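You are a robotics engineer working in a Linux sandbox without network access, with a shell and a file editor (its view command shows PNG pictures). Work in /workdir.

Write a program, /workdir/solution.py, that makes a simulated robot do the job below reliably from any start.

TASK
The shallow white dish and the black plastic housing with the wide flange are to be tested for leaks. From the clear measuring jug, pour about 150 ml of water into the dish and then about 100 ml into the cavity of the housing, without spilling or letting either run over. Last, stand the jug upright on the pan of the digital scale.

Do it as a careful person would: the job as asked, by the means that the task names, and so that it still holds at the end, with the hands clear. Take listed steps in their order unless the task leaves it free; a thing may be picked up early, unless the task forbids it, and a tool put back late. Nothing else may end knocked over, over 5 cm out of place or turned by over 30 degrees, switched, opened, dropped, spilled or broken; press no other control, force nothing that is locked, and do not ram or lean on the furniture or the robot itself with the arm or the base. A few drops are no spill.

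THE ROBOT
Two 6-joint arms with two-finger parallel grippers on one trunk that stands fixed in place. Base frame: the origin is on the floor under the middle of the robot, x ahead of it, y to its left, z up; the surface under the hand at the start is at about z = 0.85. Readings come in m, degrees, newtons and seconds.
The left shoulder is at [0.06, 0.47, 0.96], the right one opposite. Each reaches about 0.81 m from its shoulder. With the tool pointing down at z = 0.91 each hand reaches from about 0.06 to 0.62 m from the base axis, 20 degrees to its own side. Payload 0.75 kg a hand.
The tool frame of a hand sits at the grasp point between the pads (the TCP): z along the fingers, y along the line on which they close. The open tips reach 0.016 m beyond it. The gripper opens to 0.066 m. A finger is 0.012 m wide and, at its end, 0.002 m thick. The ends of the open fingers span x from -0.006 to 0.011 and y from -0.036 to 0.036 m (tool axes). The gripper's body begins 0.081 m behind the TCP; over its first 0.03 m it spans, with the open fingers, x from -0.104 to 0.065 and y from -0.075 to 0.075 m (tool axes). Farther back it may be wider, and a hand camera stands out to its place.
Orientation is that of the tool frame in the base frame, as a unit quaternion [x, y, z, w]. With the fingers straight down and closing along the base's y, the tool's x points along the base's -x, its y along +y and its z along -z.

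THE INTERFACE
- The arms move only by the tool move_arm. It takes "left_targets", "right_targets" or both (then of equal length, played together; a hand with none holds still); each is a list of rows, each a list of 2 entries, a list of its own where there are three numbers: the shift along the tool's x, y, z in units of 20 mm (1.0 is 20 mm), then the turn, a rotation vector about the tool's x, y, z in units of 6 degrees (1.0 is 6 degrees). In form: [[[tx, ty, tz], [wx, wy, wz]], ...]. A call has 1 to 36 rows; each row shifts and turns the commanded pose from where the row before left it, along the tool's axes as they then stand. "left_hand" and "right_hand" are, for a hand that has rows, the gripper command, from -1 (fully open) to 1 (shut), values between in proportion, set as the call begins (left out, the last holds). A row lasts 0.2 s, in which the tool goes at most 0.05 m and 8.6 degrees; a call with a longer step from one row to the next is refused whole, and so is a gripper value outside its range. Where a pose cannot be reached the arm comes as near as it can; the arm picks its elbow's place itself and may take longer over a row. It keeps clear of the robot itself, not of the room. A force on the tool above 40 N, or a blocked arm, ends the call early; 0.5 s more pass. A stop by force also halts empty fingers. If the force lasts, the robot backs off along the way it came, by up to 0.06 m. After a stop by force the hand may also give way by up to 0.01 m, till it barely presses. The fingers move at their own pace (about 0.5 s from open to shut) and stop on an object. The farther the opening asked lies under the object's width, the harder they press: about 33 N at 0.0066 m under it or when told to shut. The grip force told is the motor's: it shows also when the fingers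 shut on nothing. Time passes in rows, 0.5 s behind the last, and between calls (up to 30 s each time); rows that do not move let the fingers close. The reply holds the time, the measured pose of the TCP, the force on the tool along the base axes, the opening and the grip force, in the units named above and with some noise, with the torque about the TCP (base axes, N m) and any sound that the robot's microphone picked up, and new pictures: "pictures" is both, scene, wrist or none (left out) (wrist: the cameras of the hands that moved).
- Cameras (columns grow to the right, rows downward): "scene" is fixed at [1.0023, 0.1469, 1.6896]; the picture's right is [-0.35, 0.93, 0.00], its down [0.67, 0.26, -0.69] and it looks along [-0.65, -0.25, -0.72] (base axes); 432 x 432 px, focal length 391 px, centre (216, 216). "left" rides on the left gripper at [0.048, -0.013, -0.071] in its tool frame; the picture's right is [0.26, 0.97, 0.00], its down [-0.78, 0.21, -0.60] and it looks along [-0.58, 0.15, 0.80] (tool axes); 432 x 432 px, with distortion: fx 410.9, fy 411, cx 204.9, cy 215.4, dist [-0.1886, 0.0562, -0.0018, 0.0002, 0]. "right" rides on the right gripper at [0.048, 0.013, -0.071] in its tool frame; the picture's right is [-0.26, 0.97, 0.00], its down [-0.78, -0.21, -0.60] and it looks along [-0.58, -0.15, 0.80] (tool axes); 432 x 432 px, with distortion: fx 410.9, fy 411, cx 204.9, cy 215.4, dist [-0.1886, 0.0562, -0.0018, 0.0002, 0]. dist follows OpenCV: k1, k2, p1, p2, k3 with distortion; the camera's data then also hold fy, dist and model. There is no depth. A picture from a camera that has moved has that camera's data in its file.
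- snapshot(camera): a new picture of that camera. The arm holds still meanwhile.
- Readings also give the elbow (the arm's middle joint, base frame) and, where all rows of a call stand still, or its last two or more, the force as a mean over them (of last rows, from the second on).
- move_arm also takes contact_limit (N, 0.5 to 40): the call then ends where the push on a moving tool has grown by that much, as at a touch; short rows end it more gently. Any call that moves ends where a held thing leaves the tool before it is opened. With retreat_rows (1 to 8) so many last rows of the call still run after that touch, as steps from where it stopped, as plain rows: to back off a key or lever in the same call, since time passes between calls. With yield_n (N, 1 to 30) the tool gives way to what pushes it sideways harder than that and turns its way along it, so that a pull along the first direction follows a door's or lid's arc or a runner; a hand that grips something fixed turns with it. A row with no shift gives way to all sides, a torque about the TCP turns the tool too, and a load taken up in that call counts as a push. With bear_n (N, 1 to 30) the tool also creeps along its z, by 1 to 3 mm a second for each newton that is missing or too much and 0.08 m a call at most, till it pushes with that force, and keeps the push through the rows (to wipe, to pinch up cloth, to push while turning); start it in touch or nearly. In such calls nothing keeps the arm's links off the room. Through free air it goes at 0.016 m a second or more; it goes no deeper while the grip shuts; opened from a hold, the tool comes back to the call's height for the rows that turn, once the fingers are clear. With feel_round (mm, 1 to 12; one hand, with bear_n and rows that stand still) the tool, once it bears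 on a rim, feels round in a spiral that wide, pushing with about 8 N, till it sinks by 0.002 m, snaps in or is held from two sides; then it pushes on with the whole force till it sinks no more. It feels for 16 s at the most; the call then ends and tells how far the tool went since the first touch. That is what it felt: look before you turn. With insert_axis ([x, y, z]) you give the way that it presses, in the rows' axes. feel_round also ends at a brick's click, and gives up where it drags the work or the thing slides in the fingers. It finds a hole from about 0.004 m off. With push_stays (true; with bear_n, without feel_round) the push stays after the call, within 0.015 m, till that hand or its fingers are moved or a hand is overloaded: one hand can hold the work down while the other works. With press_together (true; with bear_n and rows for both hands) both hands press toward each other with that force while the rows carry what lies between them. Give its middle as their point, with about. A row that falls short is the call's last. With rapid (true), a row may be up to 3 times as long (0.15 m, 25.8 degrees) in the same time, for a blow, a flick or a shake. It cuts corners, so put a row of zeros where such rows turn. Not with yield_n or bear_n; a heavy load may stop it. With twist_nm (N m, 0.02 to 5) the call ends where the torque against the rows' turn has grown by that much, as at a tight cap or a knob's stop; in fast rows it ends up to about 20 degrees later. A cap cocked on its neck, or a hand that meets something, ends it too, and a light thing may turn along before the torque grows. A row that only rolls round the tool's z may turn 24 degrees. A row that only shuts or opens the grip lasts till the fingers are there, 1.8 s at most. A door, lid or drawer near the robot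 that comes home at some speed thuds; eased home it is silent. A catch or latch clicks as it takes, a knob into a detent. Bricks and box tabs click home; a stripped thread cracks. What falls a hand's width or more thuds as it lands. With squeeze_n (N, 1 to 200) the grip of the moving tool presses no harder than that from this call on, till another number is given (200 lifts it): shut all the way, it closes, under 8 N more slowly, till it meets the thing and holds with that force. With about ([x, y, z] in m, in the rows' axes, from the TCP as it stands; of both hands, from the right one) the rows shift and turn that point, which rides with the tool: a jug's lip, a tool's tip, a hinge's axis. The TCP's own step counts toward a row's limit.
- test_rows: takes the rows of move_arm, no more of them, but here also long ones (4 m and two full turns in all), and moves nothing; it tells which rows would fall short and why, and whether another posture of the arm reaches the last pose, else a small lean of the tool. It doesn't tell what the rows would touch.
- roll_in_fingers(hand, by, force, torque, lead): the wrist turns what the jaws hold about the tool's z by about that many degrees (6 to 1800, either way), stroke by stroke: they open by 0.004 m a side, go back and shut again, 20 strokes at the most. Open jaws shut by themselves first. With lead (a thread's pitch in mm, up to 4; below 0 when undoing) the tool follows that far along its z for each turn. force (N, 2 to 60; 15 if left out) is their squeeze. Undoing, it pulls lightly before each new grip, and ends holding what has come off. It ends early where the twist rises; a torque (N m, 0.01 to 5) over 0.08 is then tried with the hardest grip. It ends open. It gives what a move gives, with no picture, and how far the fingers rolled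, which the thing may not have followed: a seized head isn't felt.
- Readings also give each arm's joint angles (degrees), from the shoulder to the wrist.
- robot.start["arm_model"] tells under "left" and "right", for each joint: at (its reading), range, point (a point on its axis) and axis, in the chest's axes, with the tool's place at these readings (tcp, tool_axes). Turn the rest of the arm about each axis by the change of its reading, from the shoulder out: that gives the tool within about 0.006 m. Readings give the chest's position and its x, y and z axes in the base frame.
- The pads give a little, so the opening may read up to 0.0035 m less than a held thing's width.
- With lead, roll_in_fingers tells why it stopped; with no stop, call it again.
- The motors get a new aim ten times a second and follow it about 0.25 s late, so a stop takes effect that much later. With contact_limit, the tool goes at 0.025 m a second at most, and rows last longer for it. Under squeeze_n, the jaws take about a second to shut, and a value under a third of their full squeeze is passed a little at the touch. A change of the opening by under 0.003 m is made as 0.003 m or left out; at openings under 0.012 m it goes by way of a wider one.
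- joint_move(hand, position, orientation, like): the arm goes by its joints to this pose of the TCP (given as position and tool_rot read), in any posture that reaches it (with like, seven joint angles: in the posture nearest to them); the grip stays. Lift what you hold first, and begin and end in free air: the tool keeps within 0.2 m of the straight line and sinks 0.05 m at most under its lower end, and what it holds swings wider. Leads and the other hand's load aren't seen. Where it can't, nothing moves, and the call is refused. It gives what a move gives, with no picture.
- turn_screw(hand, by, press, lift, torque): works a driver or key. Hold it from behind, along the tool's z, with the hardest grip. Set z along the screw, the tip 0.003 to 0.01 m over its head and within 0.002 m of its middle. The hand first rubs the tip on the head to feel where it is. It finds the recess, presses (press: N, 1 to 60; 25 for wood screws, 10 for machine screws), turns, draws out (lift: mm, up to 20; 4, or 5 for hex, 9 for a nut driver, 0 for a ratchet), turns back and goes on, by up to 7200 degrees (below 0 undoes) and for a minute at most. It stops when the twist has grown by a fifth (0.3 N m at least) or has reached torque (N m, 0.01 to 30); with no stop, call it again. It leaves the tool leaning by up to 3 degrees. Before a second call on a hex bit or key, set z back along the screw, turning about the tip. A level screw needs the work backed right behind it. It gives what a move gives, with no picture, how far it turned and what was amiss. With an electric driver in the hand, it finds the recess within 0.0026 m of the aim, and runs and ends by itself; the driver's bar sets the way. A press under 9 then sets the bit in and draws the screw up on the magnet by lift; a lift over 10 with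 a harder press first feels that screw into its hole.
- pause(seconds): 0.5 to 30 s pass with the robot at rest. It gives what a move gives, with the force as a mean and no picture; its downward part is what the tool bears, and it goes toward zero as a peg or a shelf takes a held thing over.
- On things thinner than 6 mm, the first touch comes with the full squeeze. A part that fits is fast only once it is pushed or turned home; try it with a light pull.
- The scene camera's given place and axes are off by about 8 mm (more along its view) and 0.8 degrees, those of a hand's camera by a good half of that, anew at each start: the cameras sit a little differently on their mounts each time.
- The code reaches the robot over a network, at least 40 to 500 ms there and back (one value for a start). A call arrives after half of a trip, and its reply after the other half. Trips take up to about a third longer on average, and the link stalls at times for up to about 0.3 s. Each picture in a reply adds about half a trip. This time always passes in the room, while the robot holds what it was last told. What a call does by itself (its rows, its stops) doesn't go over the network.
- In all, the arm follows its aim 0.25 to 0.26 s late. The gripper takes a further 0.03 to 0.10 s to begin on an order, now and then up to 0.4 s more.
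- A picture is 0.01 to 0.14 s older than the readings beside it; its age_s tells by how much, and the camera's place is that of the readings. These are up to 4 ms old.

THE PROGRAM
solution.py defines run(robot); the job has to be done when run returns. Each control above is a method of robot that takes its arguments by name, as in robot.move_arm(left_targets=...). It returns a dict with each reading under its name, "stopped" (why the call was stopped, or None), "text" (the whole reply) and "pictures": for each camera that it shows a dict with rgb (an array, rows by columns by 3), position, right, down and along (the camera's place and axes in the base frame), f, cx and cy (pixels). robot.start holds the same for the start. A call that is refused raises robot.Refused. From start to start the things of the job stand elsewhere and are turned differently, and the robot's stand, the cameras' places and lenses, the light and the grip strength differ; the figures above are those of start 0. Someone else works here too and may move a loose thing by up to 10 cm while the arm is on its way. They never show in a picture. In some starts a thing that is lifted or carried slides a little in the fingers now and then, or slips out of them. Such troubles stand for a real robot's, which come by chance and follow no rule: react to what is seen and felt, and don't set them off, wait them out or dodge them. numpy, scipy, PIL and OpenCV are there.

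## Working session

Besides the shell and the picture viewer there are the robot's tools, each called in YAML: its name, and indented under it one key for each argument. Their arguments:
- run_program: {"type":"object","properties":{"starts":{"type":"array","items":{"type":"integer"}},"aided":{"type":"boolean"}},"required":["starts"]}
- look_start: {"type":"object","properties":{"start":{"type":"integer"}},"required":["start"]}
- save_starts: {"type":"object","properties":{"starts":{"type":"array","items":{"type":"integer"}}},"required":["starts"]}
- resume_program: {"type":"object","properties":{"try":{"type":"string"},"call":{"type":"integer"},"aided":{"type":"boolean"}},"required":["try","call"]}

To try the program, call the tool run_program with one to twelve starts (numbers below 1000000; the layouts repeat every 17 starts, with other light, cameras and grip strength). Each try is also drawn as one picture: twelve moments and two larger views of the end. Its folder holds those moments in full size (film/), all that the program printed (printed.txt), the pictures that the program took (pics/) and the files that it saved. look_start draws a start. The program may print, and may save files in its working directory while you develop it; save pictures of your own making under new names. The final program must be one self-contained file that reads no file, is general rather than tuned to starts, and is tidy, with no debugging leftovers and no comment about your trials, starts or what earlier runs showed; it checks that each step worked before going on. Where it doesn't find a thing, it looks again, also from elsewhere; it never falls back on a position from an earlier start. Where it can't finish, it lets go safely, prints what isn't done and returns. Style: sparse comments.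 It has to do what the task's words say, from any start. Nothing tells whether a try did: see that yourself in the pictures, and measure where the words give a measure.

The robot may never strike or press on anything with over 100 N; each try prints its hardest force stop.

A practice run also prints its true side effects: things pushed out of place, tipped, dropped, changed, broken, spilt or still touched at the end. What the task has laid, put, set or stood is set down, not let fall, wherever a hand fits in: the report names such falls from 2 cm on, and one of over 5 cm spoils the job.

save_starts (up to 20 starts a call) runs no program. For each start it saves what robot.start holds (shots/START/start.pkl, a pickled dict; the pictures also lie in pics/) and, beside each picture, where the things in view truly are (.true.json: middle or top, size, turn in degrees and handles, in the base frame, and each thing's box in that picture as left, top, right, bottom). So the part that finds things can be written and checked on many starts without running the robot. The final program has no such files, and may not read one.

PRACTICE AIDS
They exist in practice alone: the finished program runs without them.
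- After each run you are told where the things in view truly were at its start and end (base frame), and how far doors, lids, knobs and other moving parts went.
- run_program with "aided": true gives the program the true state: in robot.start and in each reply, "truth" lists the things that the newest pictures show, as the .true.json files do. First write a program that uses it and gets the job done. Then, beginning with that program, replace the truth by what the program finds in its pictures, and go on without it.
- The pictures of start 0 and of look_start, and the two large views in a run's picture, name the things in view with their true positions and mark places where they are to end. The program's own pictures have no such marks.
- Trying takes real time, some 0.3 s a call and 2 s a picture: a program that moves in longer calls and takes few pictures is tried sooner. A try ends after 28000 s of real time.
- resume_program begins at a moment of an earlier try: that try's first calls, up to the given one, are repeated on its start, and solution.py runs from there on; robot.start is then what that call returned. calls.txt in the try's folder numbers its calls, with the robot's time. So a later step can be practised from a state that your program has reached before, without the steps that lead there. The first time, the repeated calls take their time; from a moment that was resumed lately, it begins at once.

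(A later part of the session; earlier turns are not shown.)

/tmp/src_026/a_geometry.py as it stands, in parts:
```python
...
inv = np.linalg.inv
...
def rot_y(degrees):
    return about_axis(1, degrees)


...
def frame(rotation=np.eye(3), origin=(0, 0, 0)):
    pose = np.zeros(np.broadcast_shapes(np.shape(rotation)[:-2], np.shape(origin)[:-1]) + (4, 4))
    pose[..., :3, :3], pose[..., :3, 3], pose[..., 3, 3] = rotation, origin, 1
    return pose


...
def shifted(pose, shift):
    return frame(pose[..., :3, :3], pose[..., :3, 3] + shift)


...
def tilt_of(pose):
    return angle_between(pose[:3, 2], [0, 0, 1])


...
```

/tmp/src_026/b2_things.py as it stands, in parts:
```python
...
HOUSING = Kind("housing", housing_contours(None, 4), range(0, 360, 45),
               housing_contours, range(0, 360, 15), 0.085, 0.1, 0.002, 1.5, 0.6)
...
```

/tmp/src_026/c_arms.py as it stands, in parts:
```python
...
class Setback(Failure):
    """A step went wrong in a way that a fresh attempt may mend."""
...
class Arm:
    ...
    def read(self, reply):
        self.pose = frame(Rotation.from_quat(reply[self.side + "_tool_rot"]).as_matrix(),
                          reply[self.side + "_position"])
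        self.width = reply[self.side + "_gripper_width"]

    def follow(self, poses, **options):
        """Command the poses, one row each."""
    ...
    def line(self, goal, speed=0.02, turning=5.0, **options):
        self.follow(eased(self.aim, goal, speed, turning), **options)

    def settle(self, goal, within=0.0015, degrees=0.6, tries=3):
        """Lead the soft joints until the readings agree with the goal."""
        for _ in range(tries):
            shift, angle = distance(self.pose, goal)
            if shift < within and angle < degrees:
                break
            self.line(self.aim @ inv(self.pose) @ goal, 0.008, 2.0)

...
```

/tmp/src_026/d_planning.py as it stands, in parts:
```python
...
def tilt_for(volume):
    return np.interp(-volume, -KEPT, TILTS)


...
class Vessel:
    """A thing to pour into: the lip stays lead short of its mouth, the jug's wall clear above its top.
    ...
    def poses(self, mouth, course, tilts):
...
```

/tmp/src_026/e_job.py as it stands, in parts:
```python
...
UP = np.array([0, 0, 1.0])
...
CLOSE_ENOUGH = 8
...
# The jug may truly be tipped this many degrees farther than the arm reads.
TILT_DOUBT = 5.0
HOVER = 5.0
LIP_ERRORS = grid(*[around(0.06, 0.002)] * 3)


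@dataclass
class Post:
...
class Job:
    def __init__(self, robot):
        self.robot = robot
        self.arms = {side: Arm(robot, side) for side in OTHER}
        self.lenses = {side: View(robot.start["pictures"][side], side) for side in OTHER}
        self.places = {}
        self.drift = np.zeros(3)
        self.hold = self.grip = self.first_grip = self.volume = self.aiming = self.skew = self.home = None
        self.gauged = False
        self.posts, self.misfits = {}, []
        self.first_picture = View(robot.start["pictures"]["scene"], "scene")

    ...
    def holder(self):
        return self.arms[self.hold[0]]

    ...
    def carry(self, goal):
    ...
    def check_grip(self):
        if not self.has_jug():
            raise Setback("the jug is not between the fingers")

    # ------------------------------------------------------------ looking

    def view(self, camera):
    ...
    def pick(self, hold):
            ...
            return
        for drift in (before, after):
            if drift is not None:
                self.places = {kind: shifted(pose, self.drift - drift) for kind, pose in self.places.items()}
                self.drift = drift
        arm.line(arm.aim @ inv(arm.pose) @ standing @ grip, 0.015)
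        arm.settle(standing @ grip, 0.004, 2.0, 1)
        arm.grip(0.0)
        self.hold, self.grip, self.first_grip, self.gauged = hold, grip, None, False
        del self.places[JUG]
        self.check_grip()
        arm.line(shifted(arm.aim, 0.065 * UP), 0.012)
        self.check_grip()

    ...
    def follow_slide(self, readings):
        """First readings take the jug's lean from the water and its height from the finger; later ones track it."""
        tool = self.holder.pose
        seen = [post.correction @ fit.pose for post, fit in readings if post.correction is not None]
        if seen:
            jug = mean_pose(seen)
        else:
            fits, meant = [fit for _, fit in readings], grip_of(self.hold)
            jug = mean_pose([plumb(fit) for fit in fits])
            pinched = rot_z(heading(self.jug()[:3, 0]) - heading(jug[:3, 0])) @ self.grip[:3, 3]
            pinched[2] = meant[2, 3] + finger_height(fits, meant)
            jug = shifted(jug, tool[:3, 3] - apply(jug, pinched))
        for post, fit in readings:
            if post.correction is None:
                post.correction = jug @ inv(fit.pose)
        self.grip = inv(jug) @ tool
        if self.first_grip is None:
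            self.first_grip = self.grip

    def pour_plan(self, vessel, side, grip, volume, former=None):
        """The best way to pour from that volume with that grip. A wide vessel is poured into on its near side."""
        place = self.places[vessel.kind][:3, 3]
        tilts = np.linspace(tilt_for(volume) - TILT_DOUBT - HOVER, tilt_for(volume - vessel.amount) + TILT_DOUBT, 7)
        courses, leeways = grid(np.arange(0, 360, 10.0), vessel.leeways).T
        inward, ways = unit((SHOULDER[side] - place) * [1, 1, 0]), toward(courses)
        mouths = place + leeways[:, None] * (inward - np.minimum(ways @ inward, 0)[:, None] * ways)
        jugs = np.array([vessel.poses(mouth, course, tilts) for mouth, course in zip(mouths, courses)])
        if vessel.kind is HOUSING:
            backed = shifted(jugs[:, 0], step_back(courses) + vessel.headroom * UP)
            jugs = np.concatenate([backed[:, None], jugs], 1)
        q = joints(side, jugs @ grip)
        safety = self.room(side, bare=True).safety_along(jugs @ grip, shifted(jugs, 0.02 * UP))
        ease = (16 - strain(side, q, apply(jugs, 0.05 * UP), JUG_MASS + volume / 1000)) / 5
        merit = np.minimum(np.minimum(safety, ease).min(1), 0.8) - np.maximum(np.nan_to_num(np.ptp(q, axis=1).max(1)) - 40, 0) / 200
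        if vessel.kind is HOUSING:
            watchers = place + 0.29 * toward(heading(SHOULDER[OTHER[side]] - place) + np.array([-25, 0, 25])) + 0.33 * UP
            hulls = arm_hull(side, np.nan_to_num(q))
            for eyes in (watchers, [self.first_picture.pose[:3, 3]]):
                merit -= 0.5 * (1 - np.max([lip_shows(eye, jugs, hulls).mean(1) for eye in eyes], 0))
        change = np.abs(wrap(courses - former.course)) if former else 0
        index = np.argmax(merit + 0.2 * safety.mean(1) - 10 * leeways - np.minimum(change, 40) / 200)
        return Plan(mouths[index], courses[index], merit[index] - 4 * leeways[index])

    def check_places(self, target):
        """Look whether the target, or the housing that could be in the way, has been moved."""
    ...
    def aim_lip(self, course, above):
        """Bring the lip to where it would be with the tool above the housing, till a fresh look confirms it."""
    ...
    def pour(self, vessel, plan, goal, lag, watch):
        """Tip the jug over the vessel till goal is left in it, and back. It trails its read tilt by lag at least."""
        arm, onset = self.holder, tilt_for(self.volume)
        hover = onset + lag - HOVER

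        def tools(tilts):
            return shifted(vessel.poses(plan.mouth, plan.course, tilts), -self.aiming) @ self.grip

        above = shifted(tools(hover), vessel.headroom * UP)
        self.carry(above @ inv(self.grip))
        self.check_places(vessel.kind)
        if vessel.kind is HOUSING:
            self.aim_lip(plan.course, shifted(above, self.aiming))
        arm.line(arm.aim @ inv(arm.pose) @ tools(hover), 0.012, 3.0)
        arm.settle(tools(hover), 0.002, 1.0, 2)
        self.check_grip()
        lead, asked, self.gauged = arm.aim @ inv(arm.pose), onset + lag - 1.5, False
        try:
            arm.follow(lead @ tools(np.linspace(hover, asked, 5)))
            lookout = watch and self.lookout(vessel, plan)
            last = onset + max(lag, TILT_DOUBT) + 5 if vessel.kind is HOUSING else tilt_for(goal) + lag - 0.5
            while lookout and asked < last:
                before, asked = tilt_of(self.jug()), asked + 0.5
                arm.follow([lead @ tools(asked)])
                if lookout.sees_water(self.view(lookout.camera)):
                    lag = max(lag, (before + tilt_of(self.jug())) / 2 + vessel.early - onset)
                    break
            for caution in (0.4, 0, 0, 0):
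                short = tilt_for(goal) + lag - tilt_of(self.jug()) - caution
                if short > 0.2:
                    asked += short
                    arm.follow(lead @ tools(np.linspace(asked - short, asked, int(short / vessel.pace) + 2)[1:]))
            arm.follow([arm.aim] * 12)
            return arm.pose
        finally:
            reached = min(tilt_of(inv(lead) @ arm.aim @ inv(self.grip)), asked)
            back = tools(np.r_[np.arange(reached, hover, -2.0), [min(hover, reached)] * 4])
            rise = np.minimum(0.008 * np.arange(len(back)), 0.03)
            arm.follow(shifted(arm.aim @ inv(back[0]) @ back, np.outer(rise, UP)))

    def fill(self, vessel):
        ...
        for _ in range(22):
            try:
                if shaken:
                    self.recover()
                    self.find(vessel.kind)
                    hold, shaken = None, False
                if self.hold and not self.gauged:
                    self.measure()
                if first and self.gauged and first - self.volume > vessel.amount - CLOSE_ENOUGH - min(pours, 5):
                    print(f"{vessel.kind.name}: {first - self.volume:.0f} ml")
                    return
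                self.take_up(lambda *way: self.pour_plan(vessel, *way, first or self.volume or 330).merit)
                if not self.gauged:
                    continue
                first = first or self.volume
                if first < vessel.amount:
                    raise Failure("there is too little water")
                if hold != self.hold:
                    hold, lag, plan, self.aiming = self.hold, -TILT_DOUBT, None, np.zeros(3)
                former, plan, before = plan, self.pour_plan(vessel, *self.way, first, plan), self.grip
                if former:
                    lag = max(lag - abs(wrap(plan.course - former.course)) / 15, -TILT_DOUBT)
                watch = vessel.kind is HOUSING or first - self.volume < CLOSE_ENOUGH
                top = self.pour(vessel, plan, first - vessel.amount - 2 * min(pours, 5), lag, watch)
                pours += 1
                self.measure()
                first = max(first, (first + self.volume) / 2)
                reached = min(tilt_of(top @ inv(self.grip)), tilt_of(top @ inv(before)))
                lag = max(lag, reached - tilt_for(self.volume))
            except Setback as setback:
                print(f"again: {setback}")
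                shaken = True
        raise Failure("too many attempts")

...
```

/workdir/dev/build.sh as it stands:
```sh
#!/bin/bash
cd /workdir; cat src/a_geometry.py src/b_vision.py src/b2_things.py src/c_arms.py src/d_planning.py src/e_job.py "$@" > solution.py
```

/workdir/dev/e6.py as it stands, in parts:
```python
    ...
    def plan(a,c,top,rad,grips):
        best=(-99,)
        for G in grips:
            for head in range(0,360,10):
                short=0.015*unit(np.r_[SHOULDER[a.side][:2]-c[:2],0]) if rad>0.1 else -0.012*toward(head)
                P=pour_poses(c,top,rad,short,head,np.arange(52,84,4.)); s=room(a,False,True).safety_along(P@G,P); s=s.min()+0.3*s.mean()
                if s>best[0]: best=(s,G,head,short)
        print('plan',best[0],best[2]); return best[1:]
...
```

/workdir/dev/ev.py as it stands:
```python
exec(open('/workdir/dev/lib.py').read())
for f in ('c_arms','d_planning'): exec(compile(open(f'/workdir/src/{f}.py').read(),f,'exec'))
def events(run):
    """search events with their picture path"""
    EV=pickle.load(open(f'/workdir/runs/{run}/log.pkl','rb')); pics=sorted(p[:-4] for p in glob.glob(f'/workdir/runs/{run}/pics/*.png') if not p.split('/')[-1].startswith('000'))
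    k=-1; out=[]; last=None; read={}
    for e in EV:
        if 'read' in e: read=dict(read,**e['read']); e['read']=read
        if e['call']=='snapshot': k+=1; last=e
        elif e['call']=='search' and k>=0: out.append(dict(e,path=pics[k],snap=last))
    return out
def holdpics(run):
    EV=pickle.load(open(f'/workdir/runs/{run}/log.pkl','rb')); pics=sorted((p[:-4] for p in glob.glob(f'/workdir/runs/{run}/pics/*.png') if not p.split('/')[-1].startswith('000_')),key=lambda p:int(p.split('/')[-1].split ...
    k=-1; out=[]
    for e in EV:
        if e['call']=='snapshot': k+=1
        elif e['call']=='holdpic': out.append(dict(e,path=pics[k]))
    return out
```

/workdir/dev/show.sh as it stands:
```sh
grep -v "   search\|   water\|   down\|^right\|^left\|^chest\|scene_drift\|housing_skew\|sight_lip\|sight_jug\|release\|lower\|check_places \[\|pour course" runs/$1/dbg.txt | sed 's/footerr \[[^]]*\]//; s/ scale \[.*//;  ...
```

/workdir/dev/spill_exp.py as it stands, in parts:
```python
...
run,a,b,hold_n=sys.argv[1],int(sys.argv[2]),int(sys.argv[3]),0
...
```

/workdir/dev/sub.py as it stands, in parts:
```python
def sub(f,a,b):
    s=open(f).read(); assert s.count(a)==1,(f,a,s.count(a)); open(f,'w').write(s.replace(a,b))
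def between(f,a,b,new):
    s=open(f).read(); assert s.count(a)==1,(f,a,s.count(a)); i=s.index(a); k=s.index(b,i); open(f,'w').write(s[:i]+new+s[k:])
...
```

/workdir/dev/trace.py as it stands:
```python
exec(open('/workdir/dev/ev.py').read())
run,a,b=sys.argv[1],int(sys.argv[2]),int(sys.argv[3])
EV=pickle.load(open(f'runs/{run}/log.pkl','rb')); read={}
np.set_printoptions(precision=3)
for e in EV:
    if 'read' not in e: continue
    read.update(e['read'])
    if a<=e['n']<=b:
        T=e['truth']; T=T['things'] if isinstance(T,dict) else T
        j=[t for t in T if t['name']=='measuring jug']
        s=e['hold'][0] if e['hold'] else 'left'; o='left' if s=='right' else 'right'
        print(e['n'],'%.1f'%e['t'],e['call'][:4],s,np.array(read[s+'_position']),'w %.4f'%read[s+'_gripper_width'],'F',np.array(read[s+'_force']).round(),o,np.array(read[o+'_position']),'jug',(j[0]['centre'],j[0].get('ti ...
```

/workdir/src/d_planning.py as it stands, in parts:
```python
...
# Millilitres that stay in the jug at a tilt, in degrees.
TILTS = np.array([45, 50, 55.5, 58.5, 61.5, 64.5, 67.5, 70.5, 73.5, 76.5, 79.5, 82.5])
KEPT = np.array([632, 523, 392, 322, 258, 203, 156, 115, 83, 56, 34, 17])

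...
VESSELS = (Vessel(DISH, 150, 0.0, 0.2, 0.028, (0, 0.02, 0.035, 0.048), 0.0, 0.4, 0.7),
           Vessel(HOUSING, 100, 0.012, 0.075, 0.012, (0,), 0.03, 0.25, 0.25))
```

View /tmp/a.png

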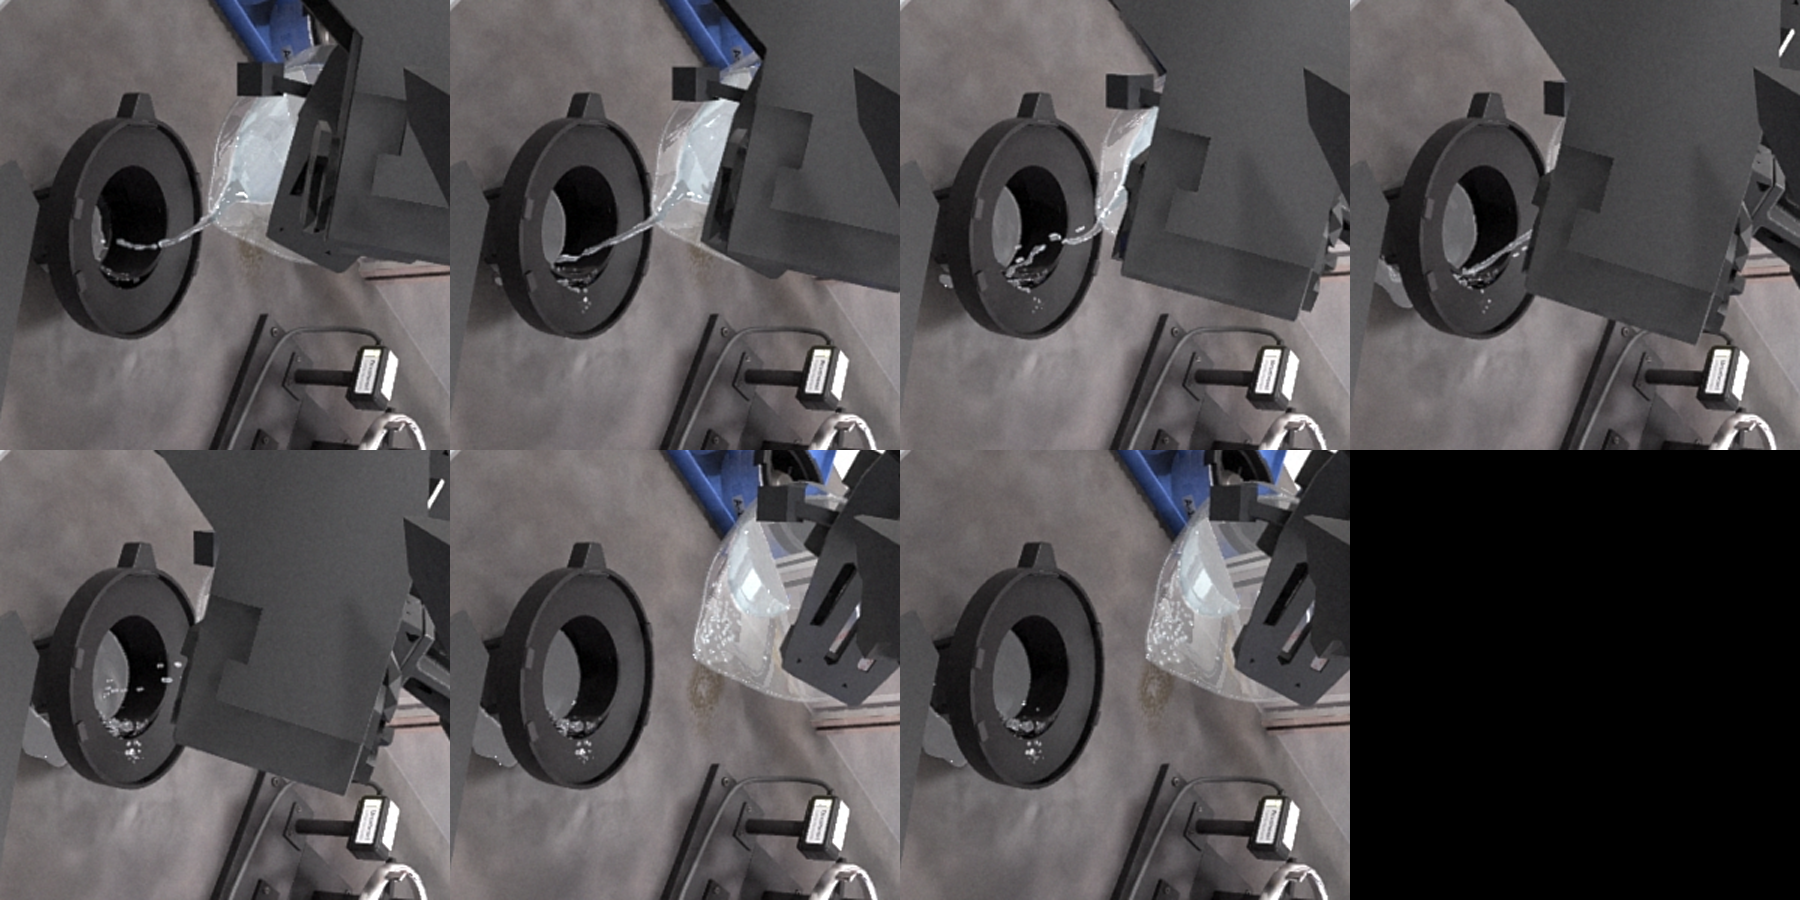

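```bash
cd /workdir && cat > dev/spill_view.py <<'EOF'
import cv2,glob,numpy as np,sys
rows=[]
for r in sys.argv[1:]:
    ps=[p for p in sorted(glob.glob(f'runs/{r}/pics/*.png')) if '000_' not in p][-7:]
    rows.append(np.hstack([cv2.resize(cv2.imread(p)[110:320,60:240],(300,350),interpolation=cv2.INTER_CUBIC) for p in ps[:5]+ps[6:]]))
cv2.imwrite('/tmp/a.png',np.vstack(rows))
EOF
python dev/spill_exp.py 026_start73 189 197 -14,0,0 0.25 0.03 4
```

```text
(no output)
```

resume_program:
  try: "026_start73"
  call: 189

```text
start 73: the program ran to its end; ended at 373 s after 15 calls; force stops 0; side effects: jug tipped; jug is still touched; picture: runs/028_start73/film.png
truly, at the start (base frame, m): measuring jug middle [0.364, -0.319, 0.922], turned -81.0 degrees; weighing dish middle [0.57, -0.125, 0.861], turned -18.0 degrees; plastic housing middle [0.37, 0.298, 0.9], turned -46.0 degrees; digital scale pan top [0.325, -0.029, 0.868], turned 0.0 degrees; digital scale middle [0.325, -0.047, 0.859], turned 0.0 degrees; digital scale tare button middle [0.38, -0.133, 0.869], slid to -0.0 (shut 0.0, open 0.002)
truly, at the end (base frame, m): measuring jug middle [0.413, 0.414, 1.055], turned 83.0 degrees; weighing dish middle [0.57, -0.125, 0.861], turned -18.0 degrees; plastic housing middle [0.37, 0.298, 0.9], turned -46.0 degrees; digital scale pan top [0.325, -0.029, 0.868], turned 0.0 degrees; round part middle [0.349, 0.691, 0.884], turned -150.0 degrees; digital scale middle [0.325, -0.047, 0.859], turned 0.0 degrees; round part middle [0.516, 0.691, 0.884], turned -160.0 degrees; digital scale tare button middle [0.38, -0.133, 0.869], slid to -0.0 (shut 0.0, open 0.002); bezel ring middle [0.772, 0.262, 0.961], turned -90.0 degrees
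truly, parts that move: digital scale tare button slides from 0 (shut) to 2 (open) mm: -0 at the start, -0 to -0 on the way, -0 at the end
```

```bash
cd /workdir && python dev/spill_exp.py 026_start73 189 197 -28,0,0 0.25 0.03 4
```

```text
(no output)
```

resume_program:
  try: "026_start73"
  call: 189

```text
start 73: the program ran to its end; ended at 374 s after 15 calls; force stops 0; side effects: jug tipped; jug is still touched; picture: runs/029_start73/film.png
truly, at the start (base frame, m): measuring jug middle [0.364, -0.319, 0.922], turned -81.0 degrees; weighing dish middle [0.57, -0.125, 0.861], turned -18.0 degrees; plastic housing middle [0.37, 0.298, 0.9], turned -46.0 degrees; digital scale pan top [0.325, -0.029, 0.868], turned 0.0 degrees; digital scale middle [0.325, -0.047, 0.859], turned 0.0 degrees; digital scale tare button middle [0.38, -0.133, 0.869], slid to -0.0 (shut 0.0, open 0.002)
truly, at the end (base frame, m): measuring jug middle [0.416, 0.428, 1.054], turned 82.0 degrees; weighing dish middle [0.57, -0.125, 0.861], turned -18.0 degrees; plastic housing middle [0.37, 0.298, 0.9], turned -46.0 degrees; digital scale pan top [0.325, -0.029, 0.868], turned 0.0 degrees; round part middle [0.349, 0.691, 0.884], turned -150.0 degrees; digital scale middle [0.325, -0.047, 0.859], turned 0.0 degrees; round part middle [0.516, 0.691, 0.884], turned -160.0 degrees; digital scale tare button middle [0.38, -0.133, 0.869], slid to -0.0 (shut 0.0, open 0.002); infeed tray middle [0.43, 0.773, 0.862], turned -90.0 degrees; bezel ring middle [0.772, 0.262, 0.961], turned -90.0 degrees
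truly, parts that move: digital scale tare button slides from 0 (shut) to 2 (open) mm: -0 at the start, -0 to -0 on the way, -0 at the end; top machine drawer slides from 0 (shut) to 400 (open) mm: 0 at the start, 0 to 0 on the way, 0 at the end
```

```bash
cd /workdir && python dev/spill_view.py 027_start73 028_start73 029_start73
```

```text
(no output)
```

View /tmp/a.png

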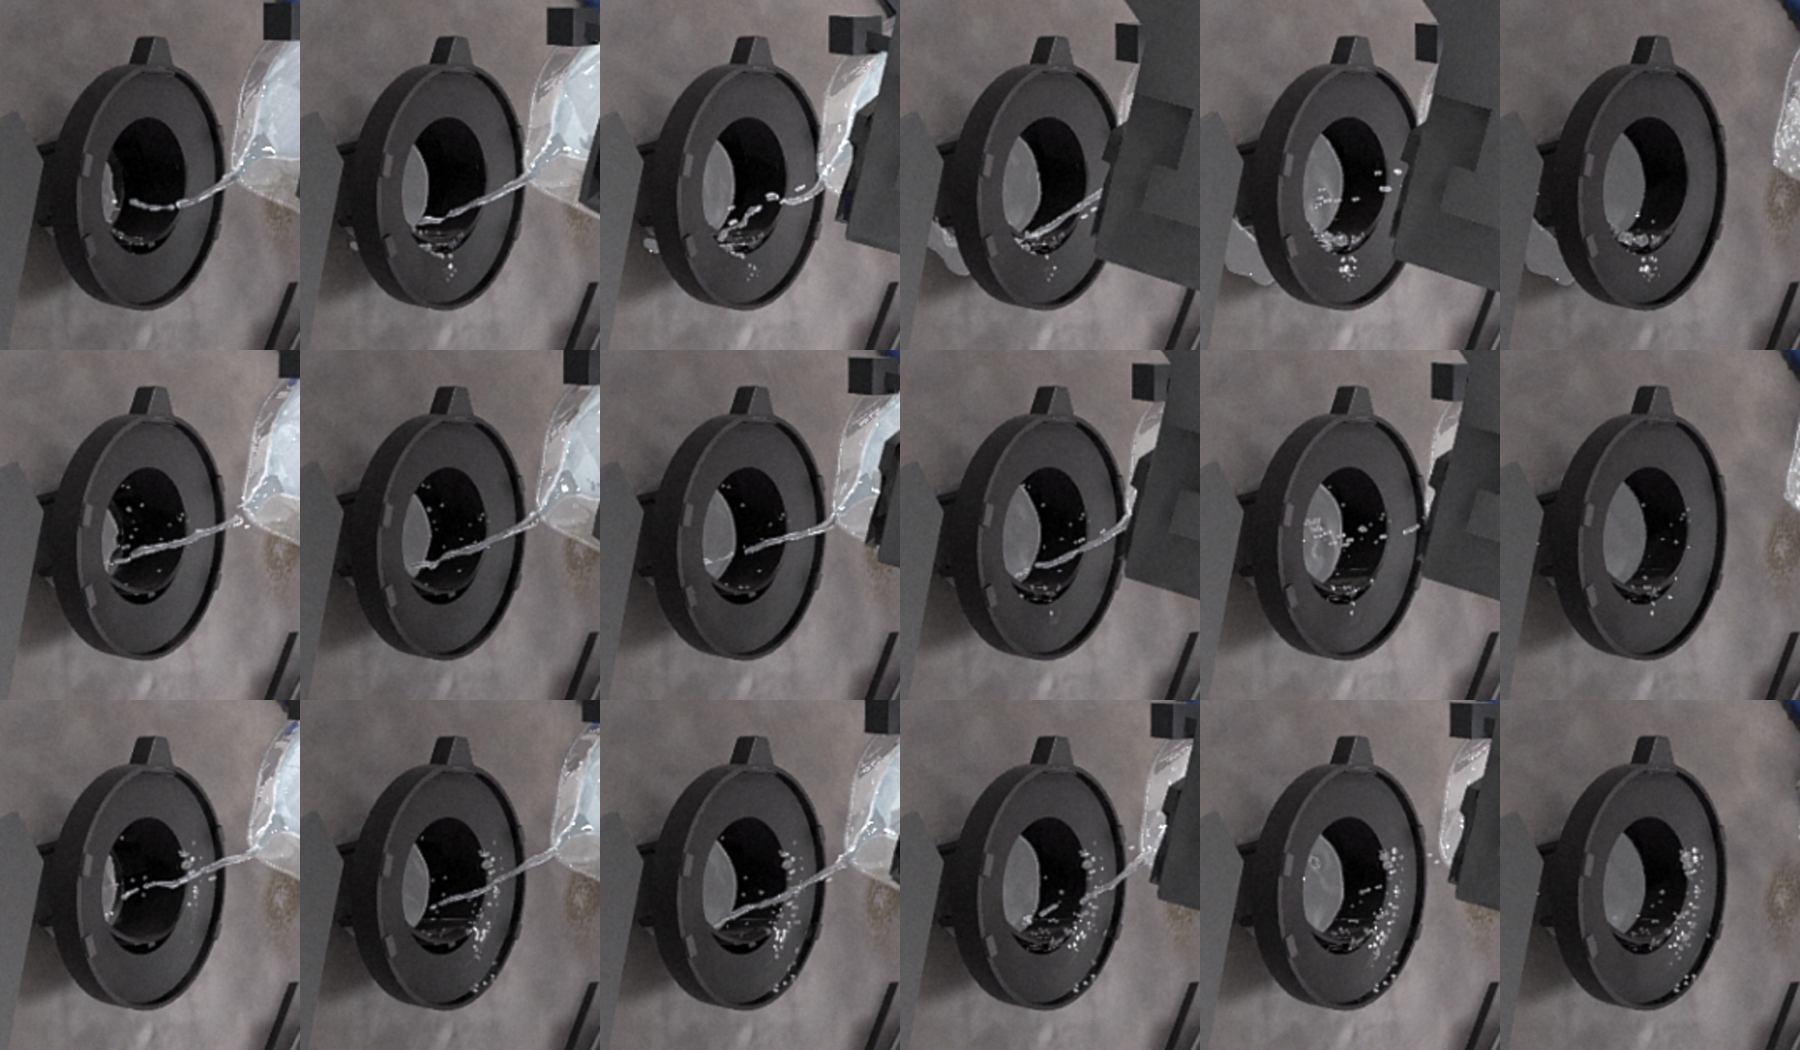

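```bash
cd /workdir && cat runs/026_start99/printed.txt; sh dev/show.sh 026_start99 | tail -14 | cut -c1-170; tail -5 runs/026_start99/calls.txt
```

```text
dish: 227 ml
Not done (there is too little water): pouring into the housing, standing the jug on the scale
 52 65.7 watch 59.75 0 2349 0.022 
 54 66.6 watch 59.93 0 2365 0.023 
 56 67.5 watch 60.46 0 2340 0.017 
 58 68.4 WATER 60.84 69 2338 0.092 rt 60.8 w 0.0065 tt 58 
 60 76.2 TOP rt 69.6 w 0.0061 tt 67 liperr [ 1.1 -9.8 -2.3] mouth [ 15.5 -27.5] lipz 86
 71 107.0 measure V=178.5 rt 1.2 w 0.0061 tt 2 liperr [ 1.2 -6.2 -8.5] grip [ 3.3 5. -12.8] [ 5.2 -1.3 -8.1]
 91 144.4 pick ('right', -57, 35) rt 3.4 w 0.0082 tt 1 liperr [ 0. -10.2 10.4] 
 98 160.9 measure V=182.2 rt 1.9 w 0.0082 tt 2 liperr [ 0.7 -6.8 -9.3] grip [ -1.7 1. -14.4] [ 2.1 -0.3 1.4]
 98 160.9 plan course 110 off [-32.8 -11.9] merit 0.47 onset 65.8 goal 66.9 lag 2.8
107 181.6 TOP rt 70.1 w 0.0065 tt 74 liperr [ 4. -17.5 -11.6] mouth [ 18. -24.6] lipz 85
118 210.2 measure V=89.5 rt 6.2 w 0.0065 tt 6 liperr [ 0.3 -5. -8.7] grip [ -5.2 -4.3 -16.5] [ 5.5 -5.8 5.3]
137 249.6 pick ('left', 35, 0) rt 0.8 w 0.0037 tt 3 liperr [10.8 24.8 3.1] 
145 267.6 finger 8.5
145 267.6 measure V=82.3 rt 4.8 w 0.0037 tt 3 liperr [0.3 9.4 7.4] grip [-6.7 7.9 8.5] [ 4.1 -1.8 -10.5]
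155 288.0 s move_arm
156 289.1 s move_arm
157 290.9 s move_arm
158 293.1 s move_arm
159 296.5 s move_arm
```

```bash
cd /workdir && python dev/trace.py 026_start99 145 160 2>&1 | cut -c1-170; python dev/rel.py 026_start99 145 160 | cut -c1-150
```

```text
145 267.6 snap left [0.109 0.057 0.995] w 0.0037 F [  1. -10.  -6.] right [ 0.234 -0.122  1.064] jug ([0.122, 0.024, 0.94], 3, [0.864, 1.017])
146 271.4 move left [0.105 0.085 1.037] w 0.0037 F [  2. -17.   0.] right [ 0.235 -0.121  1.065] jug ([0.117, 0.052, 0.983], 2, [0.907, 1.058])
147 276.2 move left [0.105 0.086 1.037] w 0.0037 F [  2. -14.  -2.] right [ 0.275 -0.422  1.149] jug ([0.117, 0.053, 0.983], 2, [0.907, 1.059])
148 278.4 move left [0.108 0.056 1.007] w 0.0037 F [ 0. -1.  5.] right [ 0.275 -0.423  1.148] jug ([0.123, 0.02, 0.955], 3, [0.879, 1.031])
149 280.9 move left [0.108 0.06  1.002] w 0.0037 F [-2. 14. -6.] right [ 0.274 -0.423  1.148] jug ([0.122, 0.024, 0.949], 2, [0.875, 1.024])
150 282.1 move left [0.111 0.053 0.995] w 0.0037 F [-1. -1.  4.] right [ 0.274 -0.423  1.148] jug ([0.125, 0.016, 0.944], 3, [0.867, 1.02])
151 283.3 move left [0.111 0.052 0.986] w 0.0037 F [-0. -2.  5.] right [ 0.274 -0.423  1.148] jug ([0.126, 0.015, 0.935], 3, [0.858, 1.011])
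152 284.4 move left [0.111 0.052 0.979] w 0.0037 F [ 0. -0.  5.] right [ 0.274 -0.423  1.148] jug ([0.126, 0.015, 0.927], 3, [0.851, 1.004])
153 285.6 move left [0.111 0.052 0.972] w 0.0037 F [0. 0. 3.] right [ 0.274 -0.423  1.148] jug ([0.126, 0.015, 0.92], 3, [0.844, 0.997])
154 286.8 move left [0.111 0.052 0.965] w 0.0037 F [ 1. -2.  5.] right [ 0.274 -0.423  1.148] jug ([0.126, 0.015, 0.913], 3, [0.837, 0.99])
155 288.0 move left [0.111 0.052 0.959] w 0.0037 F [ 0. -2.  7.] right [ 0.274 -0.423  1.148] jug ([0.127, 0.015, 0.907], 3, [0.831, 0.983])
156 289.1 move left [0.112 0.052 0.957] w 0.0037 F [ 3. -4. 15.] right [ 0.273 -0.423  1.148] jug ([0.127, 0.015, 0.905], 2, [0.828, 0.981])
157 290.9 move left [0.111 0.052 0.953] w 0.0660 F [ 0. -1.  6.] right [ 0.273 -0.423  1.148] jug ([0.128, 0.012, 0.905], 0, [0.833, 0.978])
158 293.1 move left [0.111 0.051 1.029] w 0.0660 F [ 2. -2. -9.] right [ 0.273 -0.423  1.148] jug ([0.128, 0.012, 0.905], 0, [0.833, 0.978])
159 296.5 move left [0.273 0.424 1.145] w 0.0660 F [11. -3.  7.] right [ 0.273 -0.424  1.148] jug ([0.128, 0.012, 0.905], 0, [0.833, 0.978])
146 t271 w3.7 tilt 2.0 rot [  2.3  -0.3 -10.1] tcp [-12.7  -0.5   7.7] low 59 foot [106.  42.] F [  2. -17.   0.]
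147 t276 w3.7 tilt 2.0 rot [  2.3  -0.3 -10.1] tcp [-12.9  -0.4   8.2] low 59 foot [106.  43.] F [  2. -14.  -2.]
148 t278 w3.7 tilt 3.0 rot [  1.9  -1.2 -10.3] tcp [-13.4  -0.3   8.8] low 31 foot [116.   6.] F [ 0. -1.  5.]
149 t281 w3.7 tilt 2.0 rot [ 6.1 -1.6 -9.7] tcp [-12.6   3.4   6.6] low 25 foot [111.  14.] F [-2. 14. -6.]
150 t282 w3.7 tilt 3.0 rot [  2.1  -0.7 -10.1] tcp [-13.3  -0.1   8.1] low 20 foot [117.   1.] F [-1. -1.  4.]
151 t283 w3.7 tilt 3.0 rot [ 2.  -0.8 -9.7] tcp [-13.2   0.4   8.1] low 11 foot [118.   0.] F [-0. -2.  5.]
152 t284 w3.7 tilt 3.0 rot [  2.1  -0.9 -10.1] tcp [-13.4   0.5   8.6] low 3 foot [118.   0.] F [ 0. -0.  5.]
153 t286 w3.7 tilt 3.0 rot [ 1.7 -1.5 -9.7] tcp [-12.7  -0.1   8.9] low -4 foot [119.   1.] F [0. 0. 3.]
154 t287 w3.7 tilt 3.0 rot [  2.1  -0.9 -10.1] tcp [-13.3   0.5   9. ] low -11 foot [118.   0.] F [ 1. -2.  5.]
155 t288 w3.7 tilt 3.0 rot [ 2.  -0.9 -9.6] tcp [-13.2   1.1   8.6] low -17 foot [119.  -0.] F [ 0. -2.  7.]
156 t289 w3.7 tilt 2.1 rot [ 5.2 -0.5 -9.7] tcp [-13.7   2.7   7.4] low -18 foot [116.   1.] F [ 3. -4. 15.]
157 t291 w66.0 tilt 0.0 rot [ 4.9 -2.8 -9.9] tcp [-11.2   5.7   2.9] low -17 foot [119.   1.] F [ 0. -1.  6.]
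```

View /workdir/runs/026_start99/film.png

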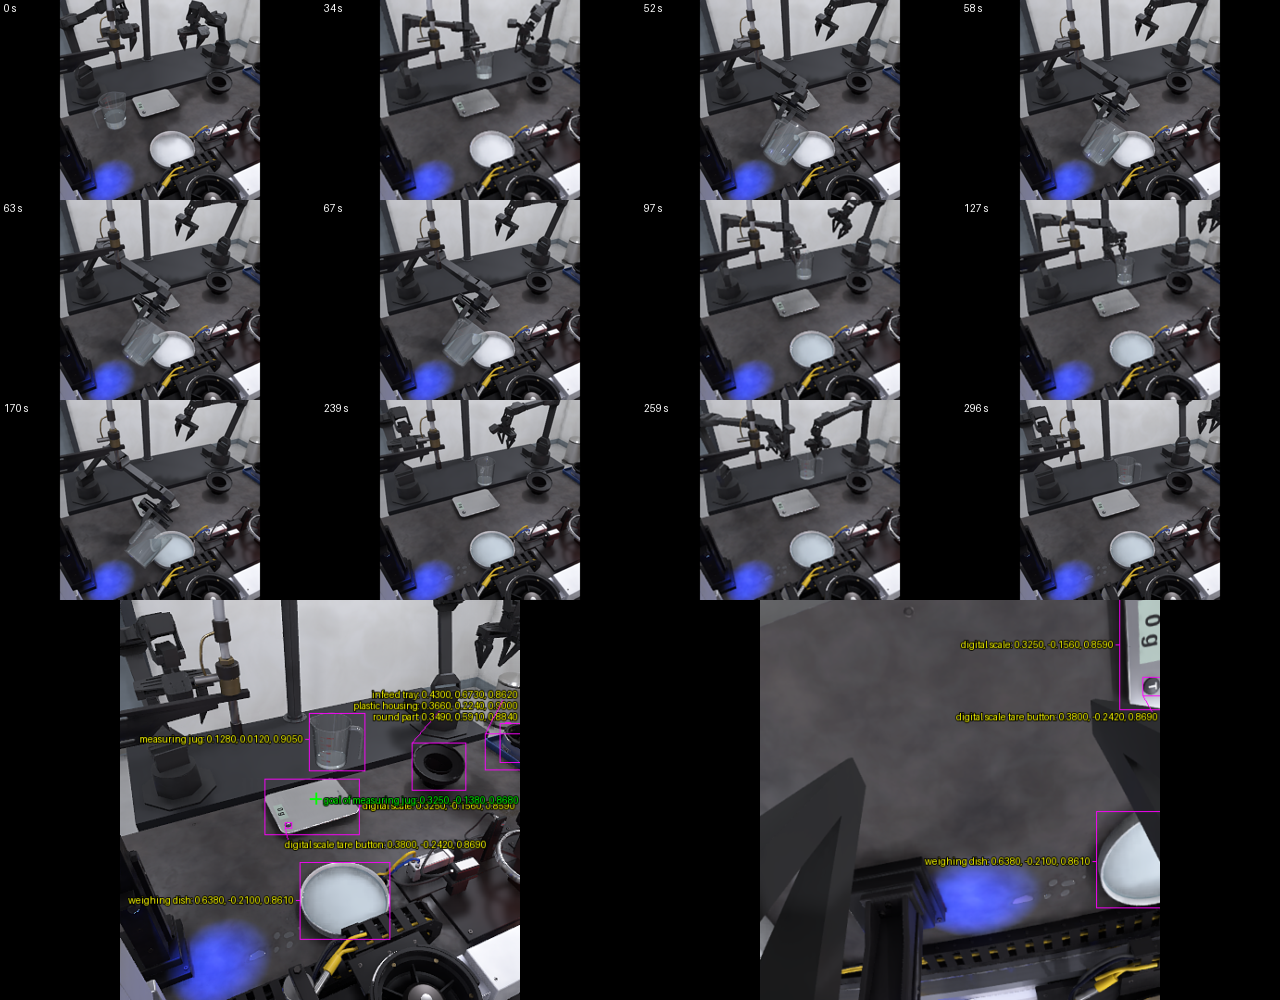

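```bash
cd /workdir && cat > /tmp/e1.py <<'EOF'
exec(open('dev/sub.py').read())
sub(P,"Vessel(HOUSING, 100, 0.012, 0.075,","Vessel(HOUSING, 100, 0.023, 0.065,")
sub(P,"76.5, 79.5, 82.5])","76.5, 79.5, 82.5, 86])")
sub(P,"83, 56, 34, 17])","83, 56, 34, 17, 0])")
sub(J,"""TILT_DOUBT = 5.0
HOVER = 5.0
""","""TILT_DOUBT = 5.0
# Degrees short of pouring at which the jug comes and goes.
HOVER = 12.0
# Between steeply leaning fingers the jug tips on by this many degrees for each metre that they close.
CREEP = 3600
""")
sub(J,"""        self.hold = self.grip = self.first_grip = self.volume = self.aiming = self.skew = self.home = None
""","""        self.hold = self.grip = self.first_grip = self.width = None
        self.volume = self.aiming = self.skew = self.home = None
""")
sub(J,"""            raise Setback("the jug is not between the fingers")
""","""            raise Setback("the jug is not between the fingers")
        tipped = CREEP * (self.width - self.holder.width) * (self.hold[2] > 30)
        self.grip, self.width = frame(rot_y(tipped) @ self.grip[:3, :3], self.grip[:3, 3]), self.holder.width
""")
sub(J,"""        self.hold, self.grip, self.first_grip, self.gauged = hold, grip, None, False
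""","""        self.hold, self.grip, self.width, self.first_grip, self.gauged = hold, grip, arm.width, None, False
""")
sub(J,"""        self.grip = inv(jug) @ tool
""","""        self.grip, self.width = inv(jug) @ tool, self.holder.width
""")
sub(J,"np.linspace(tilt_for(volume) - TILT_DOUBT - HOVER,","np.linspace(tilt_for(volume) - HOVER,")
between(J,"""        arm, onset = self.holder, tilt_for(self.volume)""","""            lookout = watch and""",'''        arm, onset = self.holder, tilt_for(self.volume)
        hover = onset - HOVER
        above = shifted(vessel.poses(plan.mouth, plan.course, hover), vessel.headroom * UP)
        self.carry(shifted(above, -self.aiming))
        self.check_places(vessel.kind)
        if vessel.kind is HOUSING:
            self.aim_lip(plan.course, above @ self.grip)
        self.check_grip()
        grip = self.grip

        def tools(tilts):
            return shifted(vessel.poses(plan.mouth, plan.course, tilts), -self.aiming) @ grip

        arm.line(arm.aim @ inv(arm.pose) @ tools(hover), 0.012, 3.0)
        arm.settle(tools(hover), 0.002, 1.0, 2)
        lead, asked, self.gauged = arm.aim @ inv(arm.pose), onset + lag - 1.5, False
        try:
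            arm.follow(lead @ tools(np.linspace(hover, asked, int(asked - hover) + 2)))
''')
sub(J,"""            for caution in (0.4, 0, 0, 0):
""","""            for caution in (0.4, 0, 0, 0):
                self.check_grip()
""")
sub(J,"tilt_of(inv(lead) @ arm.aim @ inv(self.grip)), asked)","tilt_of(inv(lead) @ arm.aim @ inv(grip)), asked)")
sub(J,"""                former, plan, before = plan, self.pour_plan(vessel, *self.way, first, plan), self.grip
""","""                former, plan = plan, self.pour_plan(vessel, *self.way, first, plan)
""")
sub(J,"""                pours += 1
""","""                before, pours = self.grip, pours + 1
""")
sub(J,"vessel.amount - CLOSE_ENOUGH - min(pours, 5):","vessel.amount - CLOSE_ENOUGH - min(pours - 1, 2):")
EOF
python /tmp/e1.py && sed -n '/def pour(self/,/def recover/p' src/e_job.py; cat dev/dry.sh
```

```text
    def pour(self, vessel, plan, goal, lag, watch):
        """Tip the jug over the vessel till goal is left in it, and back. It trails its read tilt by lag at least."""
        arm, onset = self.holder, tilt_for(self.volume)
        hover = onset - HOVER
        above = shifted(vessel.poses(plan.mouth, plan.course, hover), vessel.headroom * UP)
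        self.carry(shifted(above, -self.aiming))
        self.check_places(vessel.kind)
        if vessel.kind is HOUSING:
            self.aim_lip(plan.course, above @ self.grip)
        self.check_grip()
        grip = self.grip

        def tools(tilts):
            return shifted(vessel.poses(plan.mouth, plan.course, tilts), -self.aiming) @ grip

        arm.line(arm.aim @ inv(arm.pose) @ tools(hover), 0.012, 3.0)
        arm.settle(tools(hover), 0.002, 1.0, 2)
        lead, asked, self.gauged = arm.aim @ inv(arm.pose), onset + lag - 1.5, False
        try:
            arm.follow(lead @ tools(np.linspace(hover, asked, int(asked - hover) + 2)))
            lookout = watch and self.lookout(vessel, plan)
            last = onset + max(lag, TILT_DOUBT) + 5 if vessel.kind is HOUSING else tilt_for(goal) + lag - 0.5
            while lookout and asked < last:
                before, asked = tilt_of(self.jug()), asked + 0.5
                arm.follow([lead @ tools(asked)])
                if lookout.sees_water(self.view(lookout.camera)):
                    lag = max(lag, (before + tilt_of(self.jug())) / 2 + vessel.early - onset)
                    break
            for caution in (0.4, 0, 0, 0):
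                self.check_grip()
                short = tilt_for(goal) + lag - tilt_of(self.jug()) - caution
                if short > 0.2:
                    asked += short
                    arm.follow(lead @ tools(np.linspace(asked - short, asked, int(short / vessel.pace) + 2)[1:]))
            arm.follow([arm.aim] * 12)
            return arm.pose
        finally:
            reached = min(tilt_of(inv(lead) @ arm.aim @ inv(grip)), asked)
            back = tools(np.r_[np.arange(reached, hover, -2.0), [min(hover, reached)] * 4])
            rise = np.minimum(0.008 * np.arange(len(back)), 0.03)
            arm.follow(shifted(arm.aim @ inv(back[0]) @ back, np.outer(rise, UP)))

    def fill(self, vessel):
        """Pour in steps that do not overshoot, learning from each level how far the jug trails its read tilt."""
        first = hold = None
        shaken, pours, self.misfits = False, 0, []
        for _ in range(22):
            try:
                if shaken:
                    self.recover()
                    self.find(vessel.kind)
                    hold, shaken = None, False
                if self.hold and not self.gauged:
                    self.measure()
                if first and self.gauged and first - self.volume > vessel.amount - CLOSE_ENOUGH - min(pours - 1, 2):
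                    print(f"{vessel.kind.name}: {first - self.volume:.0f} ml")
                    return
                self.take_up(lambda *way: self.pour_plan(vessel, *way, first or self.volume or 330).merit)
                if not self.gauged:
                    continue
                first = first or self.volume
                if first < vessel.amount:
                    raise Failure("there is too little water")
                if hold != self.hold:
                    hold, lag, plan, self.aiming = self.hold, -TILT_DOUBT, None, np.zeros(3)
                former, plan = plan, self.pour_plan(vessel, *self.way, first, plan)
                if former:
                    lag = max(lag - abs(wrap(plan.course - former.course)) / 15, -TILT_DOUBT)
                watch = vessel.kind is HOUSING or first - self.volume < CLOSE_ENOUGH
                top = self.pour(vessel, plan, first - vessel.amount - 2 * min(pours, 5), lag, watch)
                before, pours = self.grip, pours + 1
                self.measure()
                first = max(first, (first + self.volume) / 2)
                reached = min(tilt_of(top @ inv(self.grip)), tilt_of(top @ inv(before)))
                lag = max(lag, reached - tilt_for(self.volume))
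            except Setback as setback:
                print(f"again: {setback}")
                shaken = True
        raise Failure("too many attempts")

    def recover(self):
cd /workdir; (python dev/fake.py 0 1 2 3 4 5 6 7 8 > /tmp/o1 2>&1 & python dev/fake.py 9 10 11 12 13 14 15 16 > /tmp/o2 2>&1; wait); cat /tmp/o1 /tmp/o2
```

```bash
cd /workdir && sh dev/build.sh dev/log.py && time sh dev/dry.sh | cut -c1-200
```

```text
0 pick(r35/24) pour(c290 m0.66 l34 q67) down pick(l35/0) s:0.9/f0.3/e46 r:1.0/f0.9/e33 pour(c250 m0.63 l0 q67) down pick(r-35/0) | dish: 162 ml housing: 103 ml Done. | t 295 pics 68 calls 184 cpu 5
1 pick(r35/12) pour(c280 m0.72 l19 q64) pour(c280 m0.72 l19 q65) down pick(l35/0) s:0.7/f0.4/e51 r:1.0/f1.0/e33 pour(c240 m0.56 l0 q60) down pick(r-35/0) | dish: 167 ml housing: 104 ml Done. | t 337 p
2 pick(r35/12) pour(c290 m0.61 l48 q62) down pick(l35/0) s:0.9/f0.3/e40 r:1.0/f1.0/e25 pour(c230 m0.59 l0 q61) down pick(r-35/0) | dish: 160 ml housing: 102 ml Done. | t 294 pics 68 calls 184 cpu 5
3 pick(r-35/24) [look/measure -0.01@0] pour(c140 m0.80 l0 q71) pour(c140 m0.80 l0 q62) down pick(l35/0) s:0.3/f0.2/e63 r:1.0/f0.9/e34 pour(c240 m0.35 l0 q58) down pick(r-35/0) | dish: 163 ml housing: 
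4 pick(r35/12) pour(c280 m0.66 l34 q66) down pick(l35/0) s:1.0/f0.4/e36 r:1.0/f0.9/e34 pour(c250 m0.77 l0 q67) down pick(r-35/0) | dish: 165 ml housing: 104 ml Done. | t 296 pics 64 calls 177 cpu 5
5 pick(r-35/24) pour(c140 m0.72 l19 q67) down pick(l35/0) s:1.0/f0.5/e35 r:1.0/f0.9/e33 pour(c250 m0.71 l0 q58) down pick(r-35/0) | dish: 160 ml housing: 102 ml Done. | t 287 pics 62 calls 174 cpu 5
6 pick(r-57/35) pour(c140 m0.80 l0 q70) pour(c140 m0.80 l0 q72) down pick(l35/0) s:0.7/f0.2/e52 r:1.0/f1.0/e33 pour(c230 m0.47 l0 q58) down pick(r-35/0) | dish: 163 ml housing: 104 ml Done. | t 340 pi
7 pick(r-57/35) pour(c150 m0.66 l34 q74) down pick(l35/24) s:1.0/f0.8/e29 r:0.9/f0.9/e25 pour(c270 m0.64 l0 q67) | dish: 165 ml housing: 104 ml Done. | t 259 pics 65 calls 167 cpu 4
8 pick(r35/12) pour(c270 m0.70 l0 q63) down pick(l35/0) s:0.9/f0.3/e46 r:1.0/f1.0/e33 pour(c250 m0.61 l0 q64) down pick(r-35/0) | dish: 159 ml housing: 101 ml Done. | t 287 pics 56 calls 161 cpu 5
9 pick(r57/35) pour(c290 m0.62 l35 q70) down pick(l35/0) s:0.5/f0.3/e56 r:1.0/f1.0/e33 pour(c250 m0.49 l0 q71) down pick(r-35/0) | dish: 160 ml housing: 102 ml Done. | t 304 pics 66 calls 180 cpu 5
10 pick(r57/35) [look/measure -0.92@0] pour(c290 m0.62 l20 q68) down pick(l35/0) s:1.0/f0.3/e39 r:1.0/f1.0/e33 pour(c240 m0.69 l0 q70) down pick(r-35/0) | dish: 159 ml housing: 101 ml Done. | t 286 pi
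11 pick(r-35/24) [look/measure -1.29@0] pour(c110 m0.76 l0 q65) down pick(l35/24) s:0.9/f0.5/e51 r:1.0/f1.0/e25 pour(c250 m0.63 l0 q63) down pick(r-35/0) | dish: 164 ml housing: 104 ml Done. | t 290 p
12 pick(r-35/24) pour(c140 m0.66 l35 q67) down pick(l35/0) s:1.0/f0.4/e29 r:1.0/f1.0/e33 pour(c240 m0.72 l0 q63) down pick(l-35/0) | dish: 157 ml housing: 100 ml Done. | t 294 pics 66 calls 180 cpu 5
13 pick(r-57/35) pour(c150 m0.68 l0 q69) pour(c150 m0.69 l0 q70) down pick(l35/0) s:0.5/f0.2/e58 r:1.0/f1.0/e33 pour(c240 m0.37 l0 q71) down pick(l-35/0) | dish: 160 ml housing: 102 ml Done. | t 363 p
14 pick(r57/35) pour(c280 m0.56 l48 q79) pour(c280 m0.59 l48 q81) down pick(l35/0) s:1.0/f0.3/e35 r:1.0/f0.9/e33 pour(c250 m0.67 l0 q80) down pick(r-35/0) | dish: 163 ml housing: 104 ml Done. | t 342 
15 pick(r57/35) pour(c290 m0.61 l47 q71) down pick(l35/0) s:1.0/f0.6/e38 r:1.0/f1.0/e26 pour(c210 m0.74 l0 q70) | SPILL dish: 159 ml housing: 101 ml Done. | t 246 pics 55 calls 147 cpu 5
16 pick(r35/12) pour(c280 m0.72 l19 q67) down pick(l35/24) s:0.8/f0.7/e41 r:0.7/f0.9/e25 pour(c240 m0.54 l0 q63) down pick(r-35/0) | dish: 163 ml housing: 104 ml Done. | t 292 pics 64 calls 176 cpu 5
real	0m47.789s
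user	1m13.093s
sys	0m16.197s
```

```bash
cd /workdir && grep -n "SPILL" -B8 -A2 dev/fake.py | cut -c1-220; grep -n "@" dev/fake.py | grep "%.2f@" | cut -c1-260
```

```text
35-                q=joints(h,s.T[h])
36-                if not (np.all(q>=LOWEST) and np.all(q<=HIGHEST)): print('LIMIT',h,q)
37-                if s.held and s.held[0]==h:
38-                    s.q3=min(s.q3,q[2]); J=s.T[h]@s.held[1]; x,y=J[:2,3]; floor=PLATE if x<0.21 else 0.868 if norm(J[:2,3]-s.P[SCALE][:2,3])<0.1 else TABLE
39-                    s.press=max(0,floor-J[2,3]); s.P[JUG]=J=shifted(J,s.press*UP)
40-                    keep=np.interp(angle_between(J[:3,2],UP)-s.err,TILTS,KEPT)
41-                    if keep<s.V:
42-                        K=min(s.got,key=lambda K:norm(apply(J,LIP)[:2]-s.P[K][:2,3])); s.got[K]+=s.V-keep; s.V=keep
43:                        if norm(apply(J,LIP)[:2]-s.P[K][:2,3])>0.045: print('SPILL')
44-        s.t+=0.9; return s.reply()
45-def search(view,kind,guess,half,count=3,yaws=None,lean=0):
74:        if m<0.2: F.log.append('[%s %.2f@%d]'%('/'.join(f.function for f in __import__('inspect').stack()[2:4]),m,2*np.argmin(safety(bezier(c,np.linspace(0,1,50))))))
```

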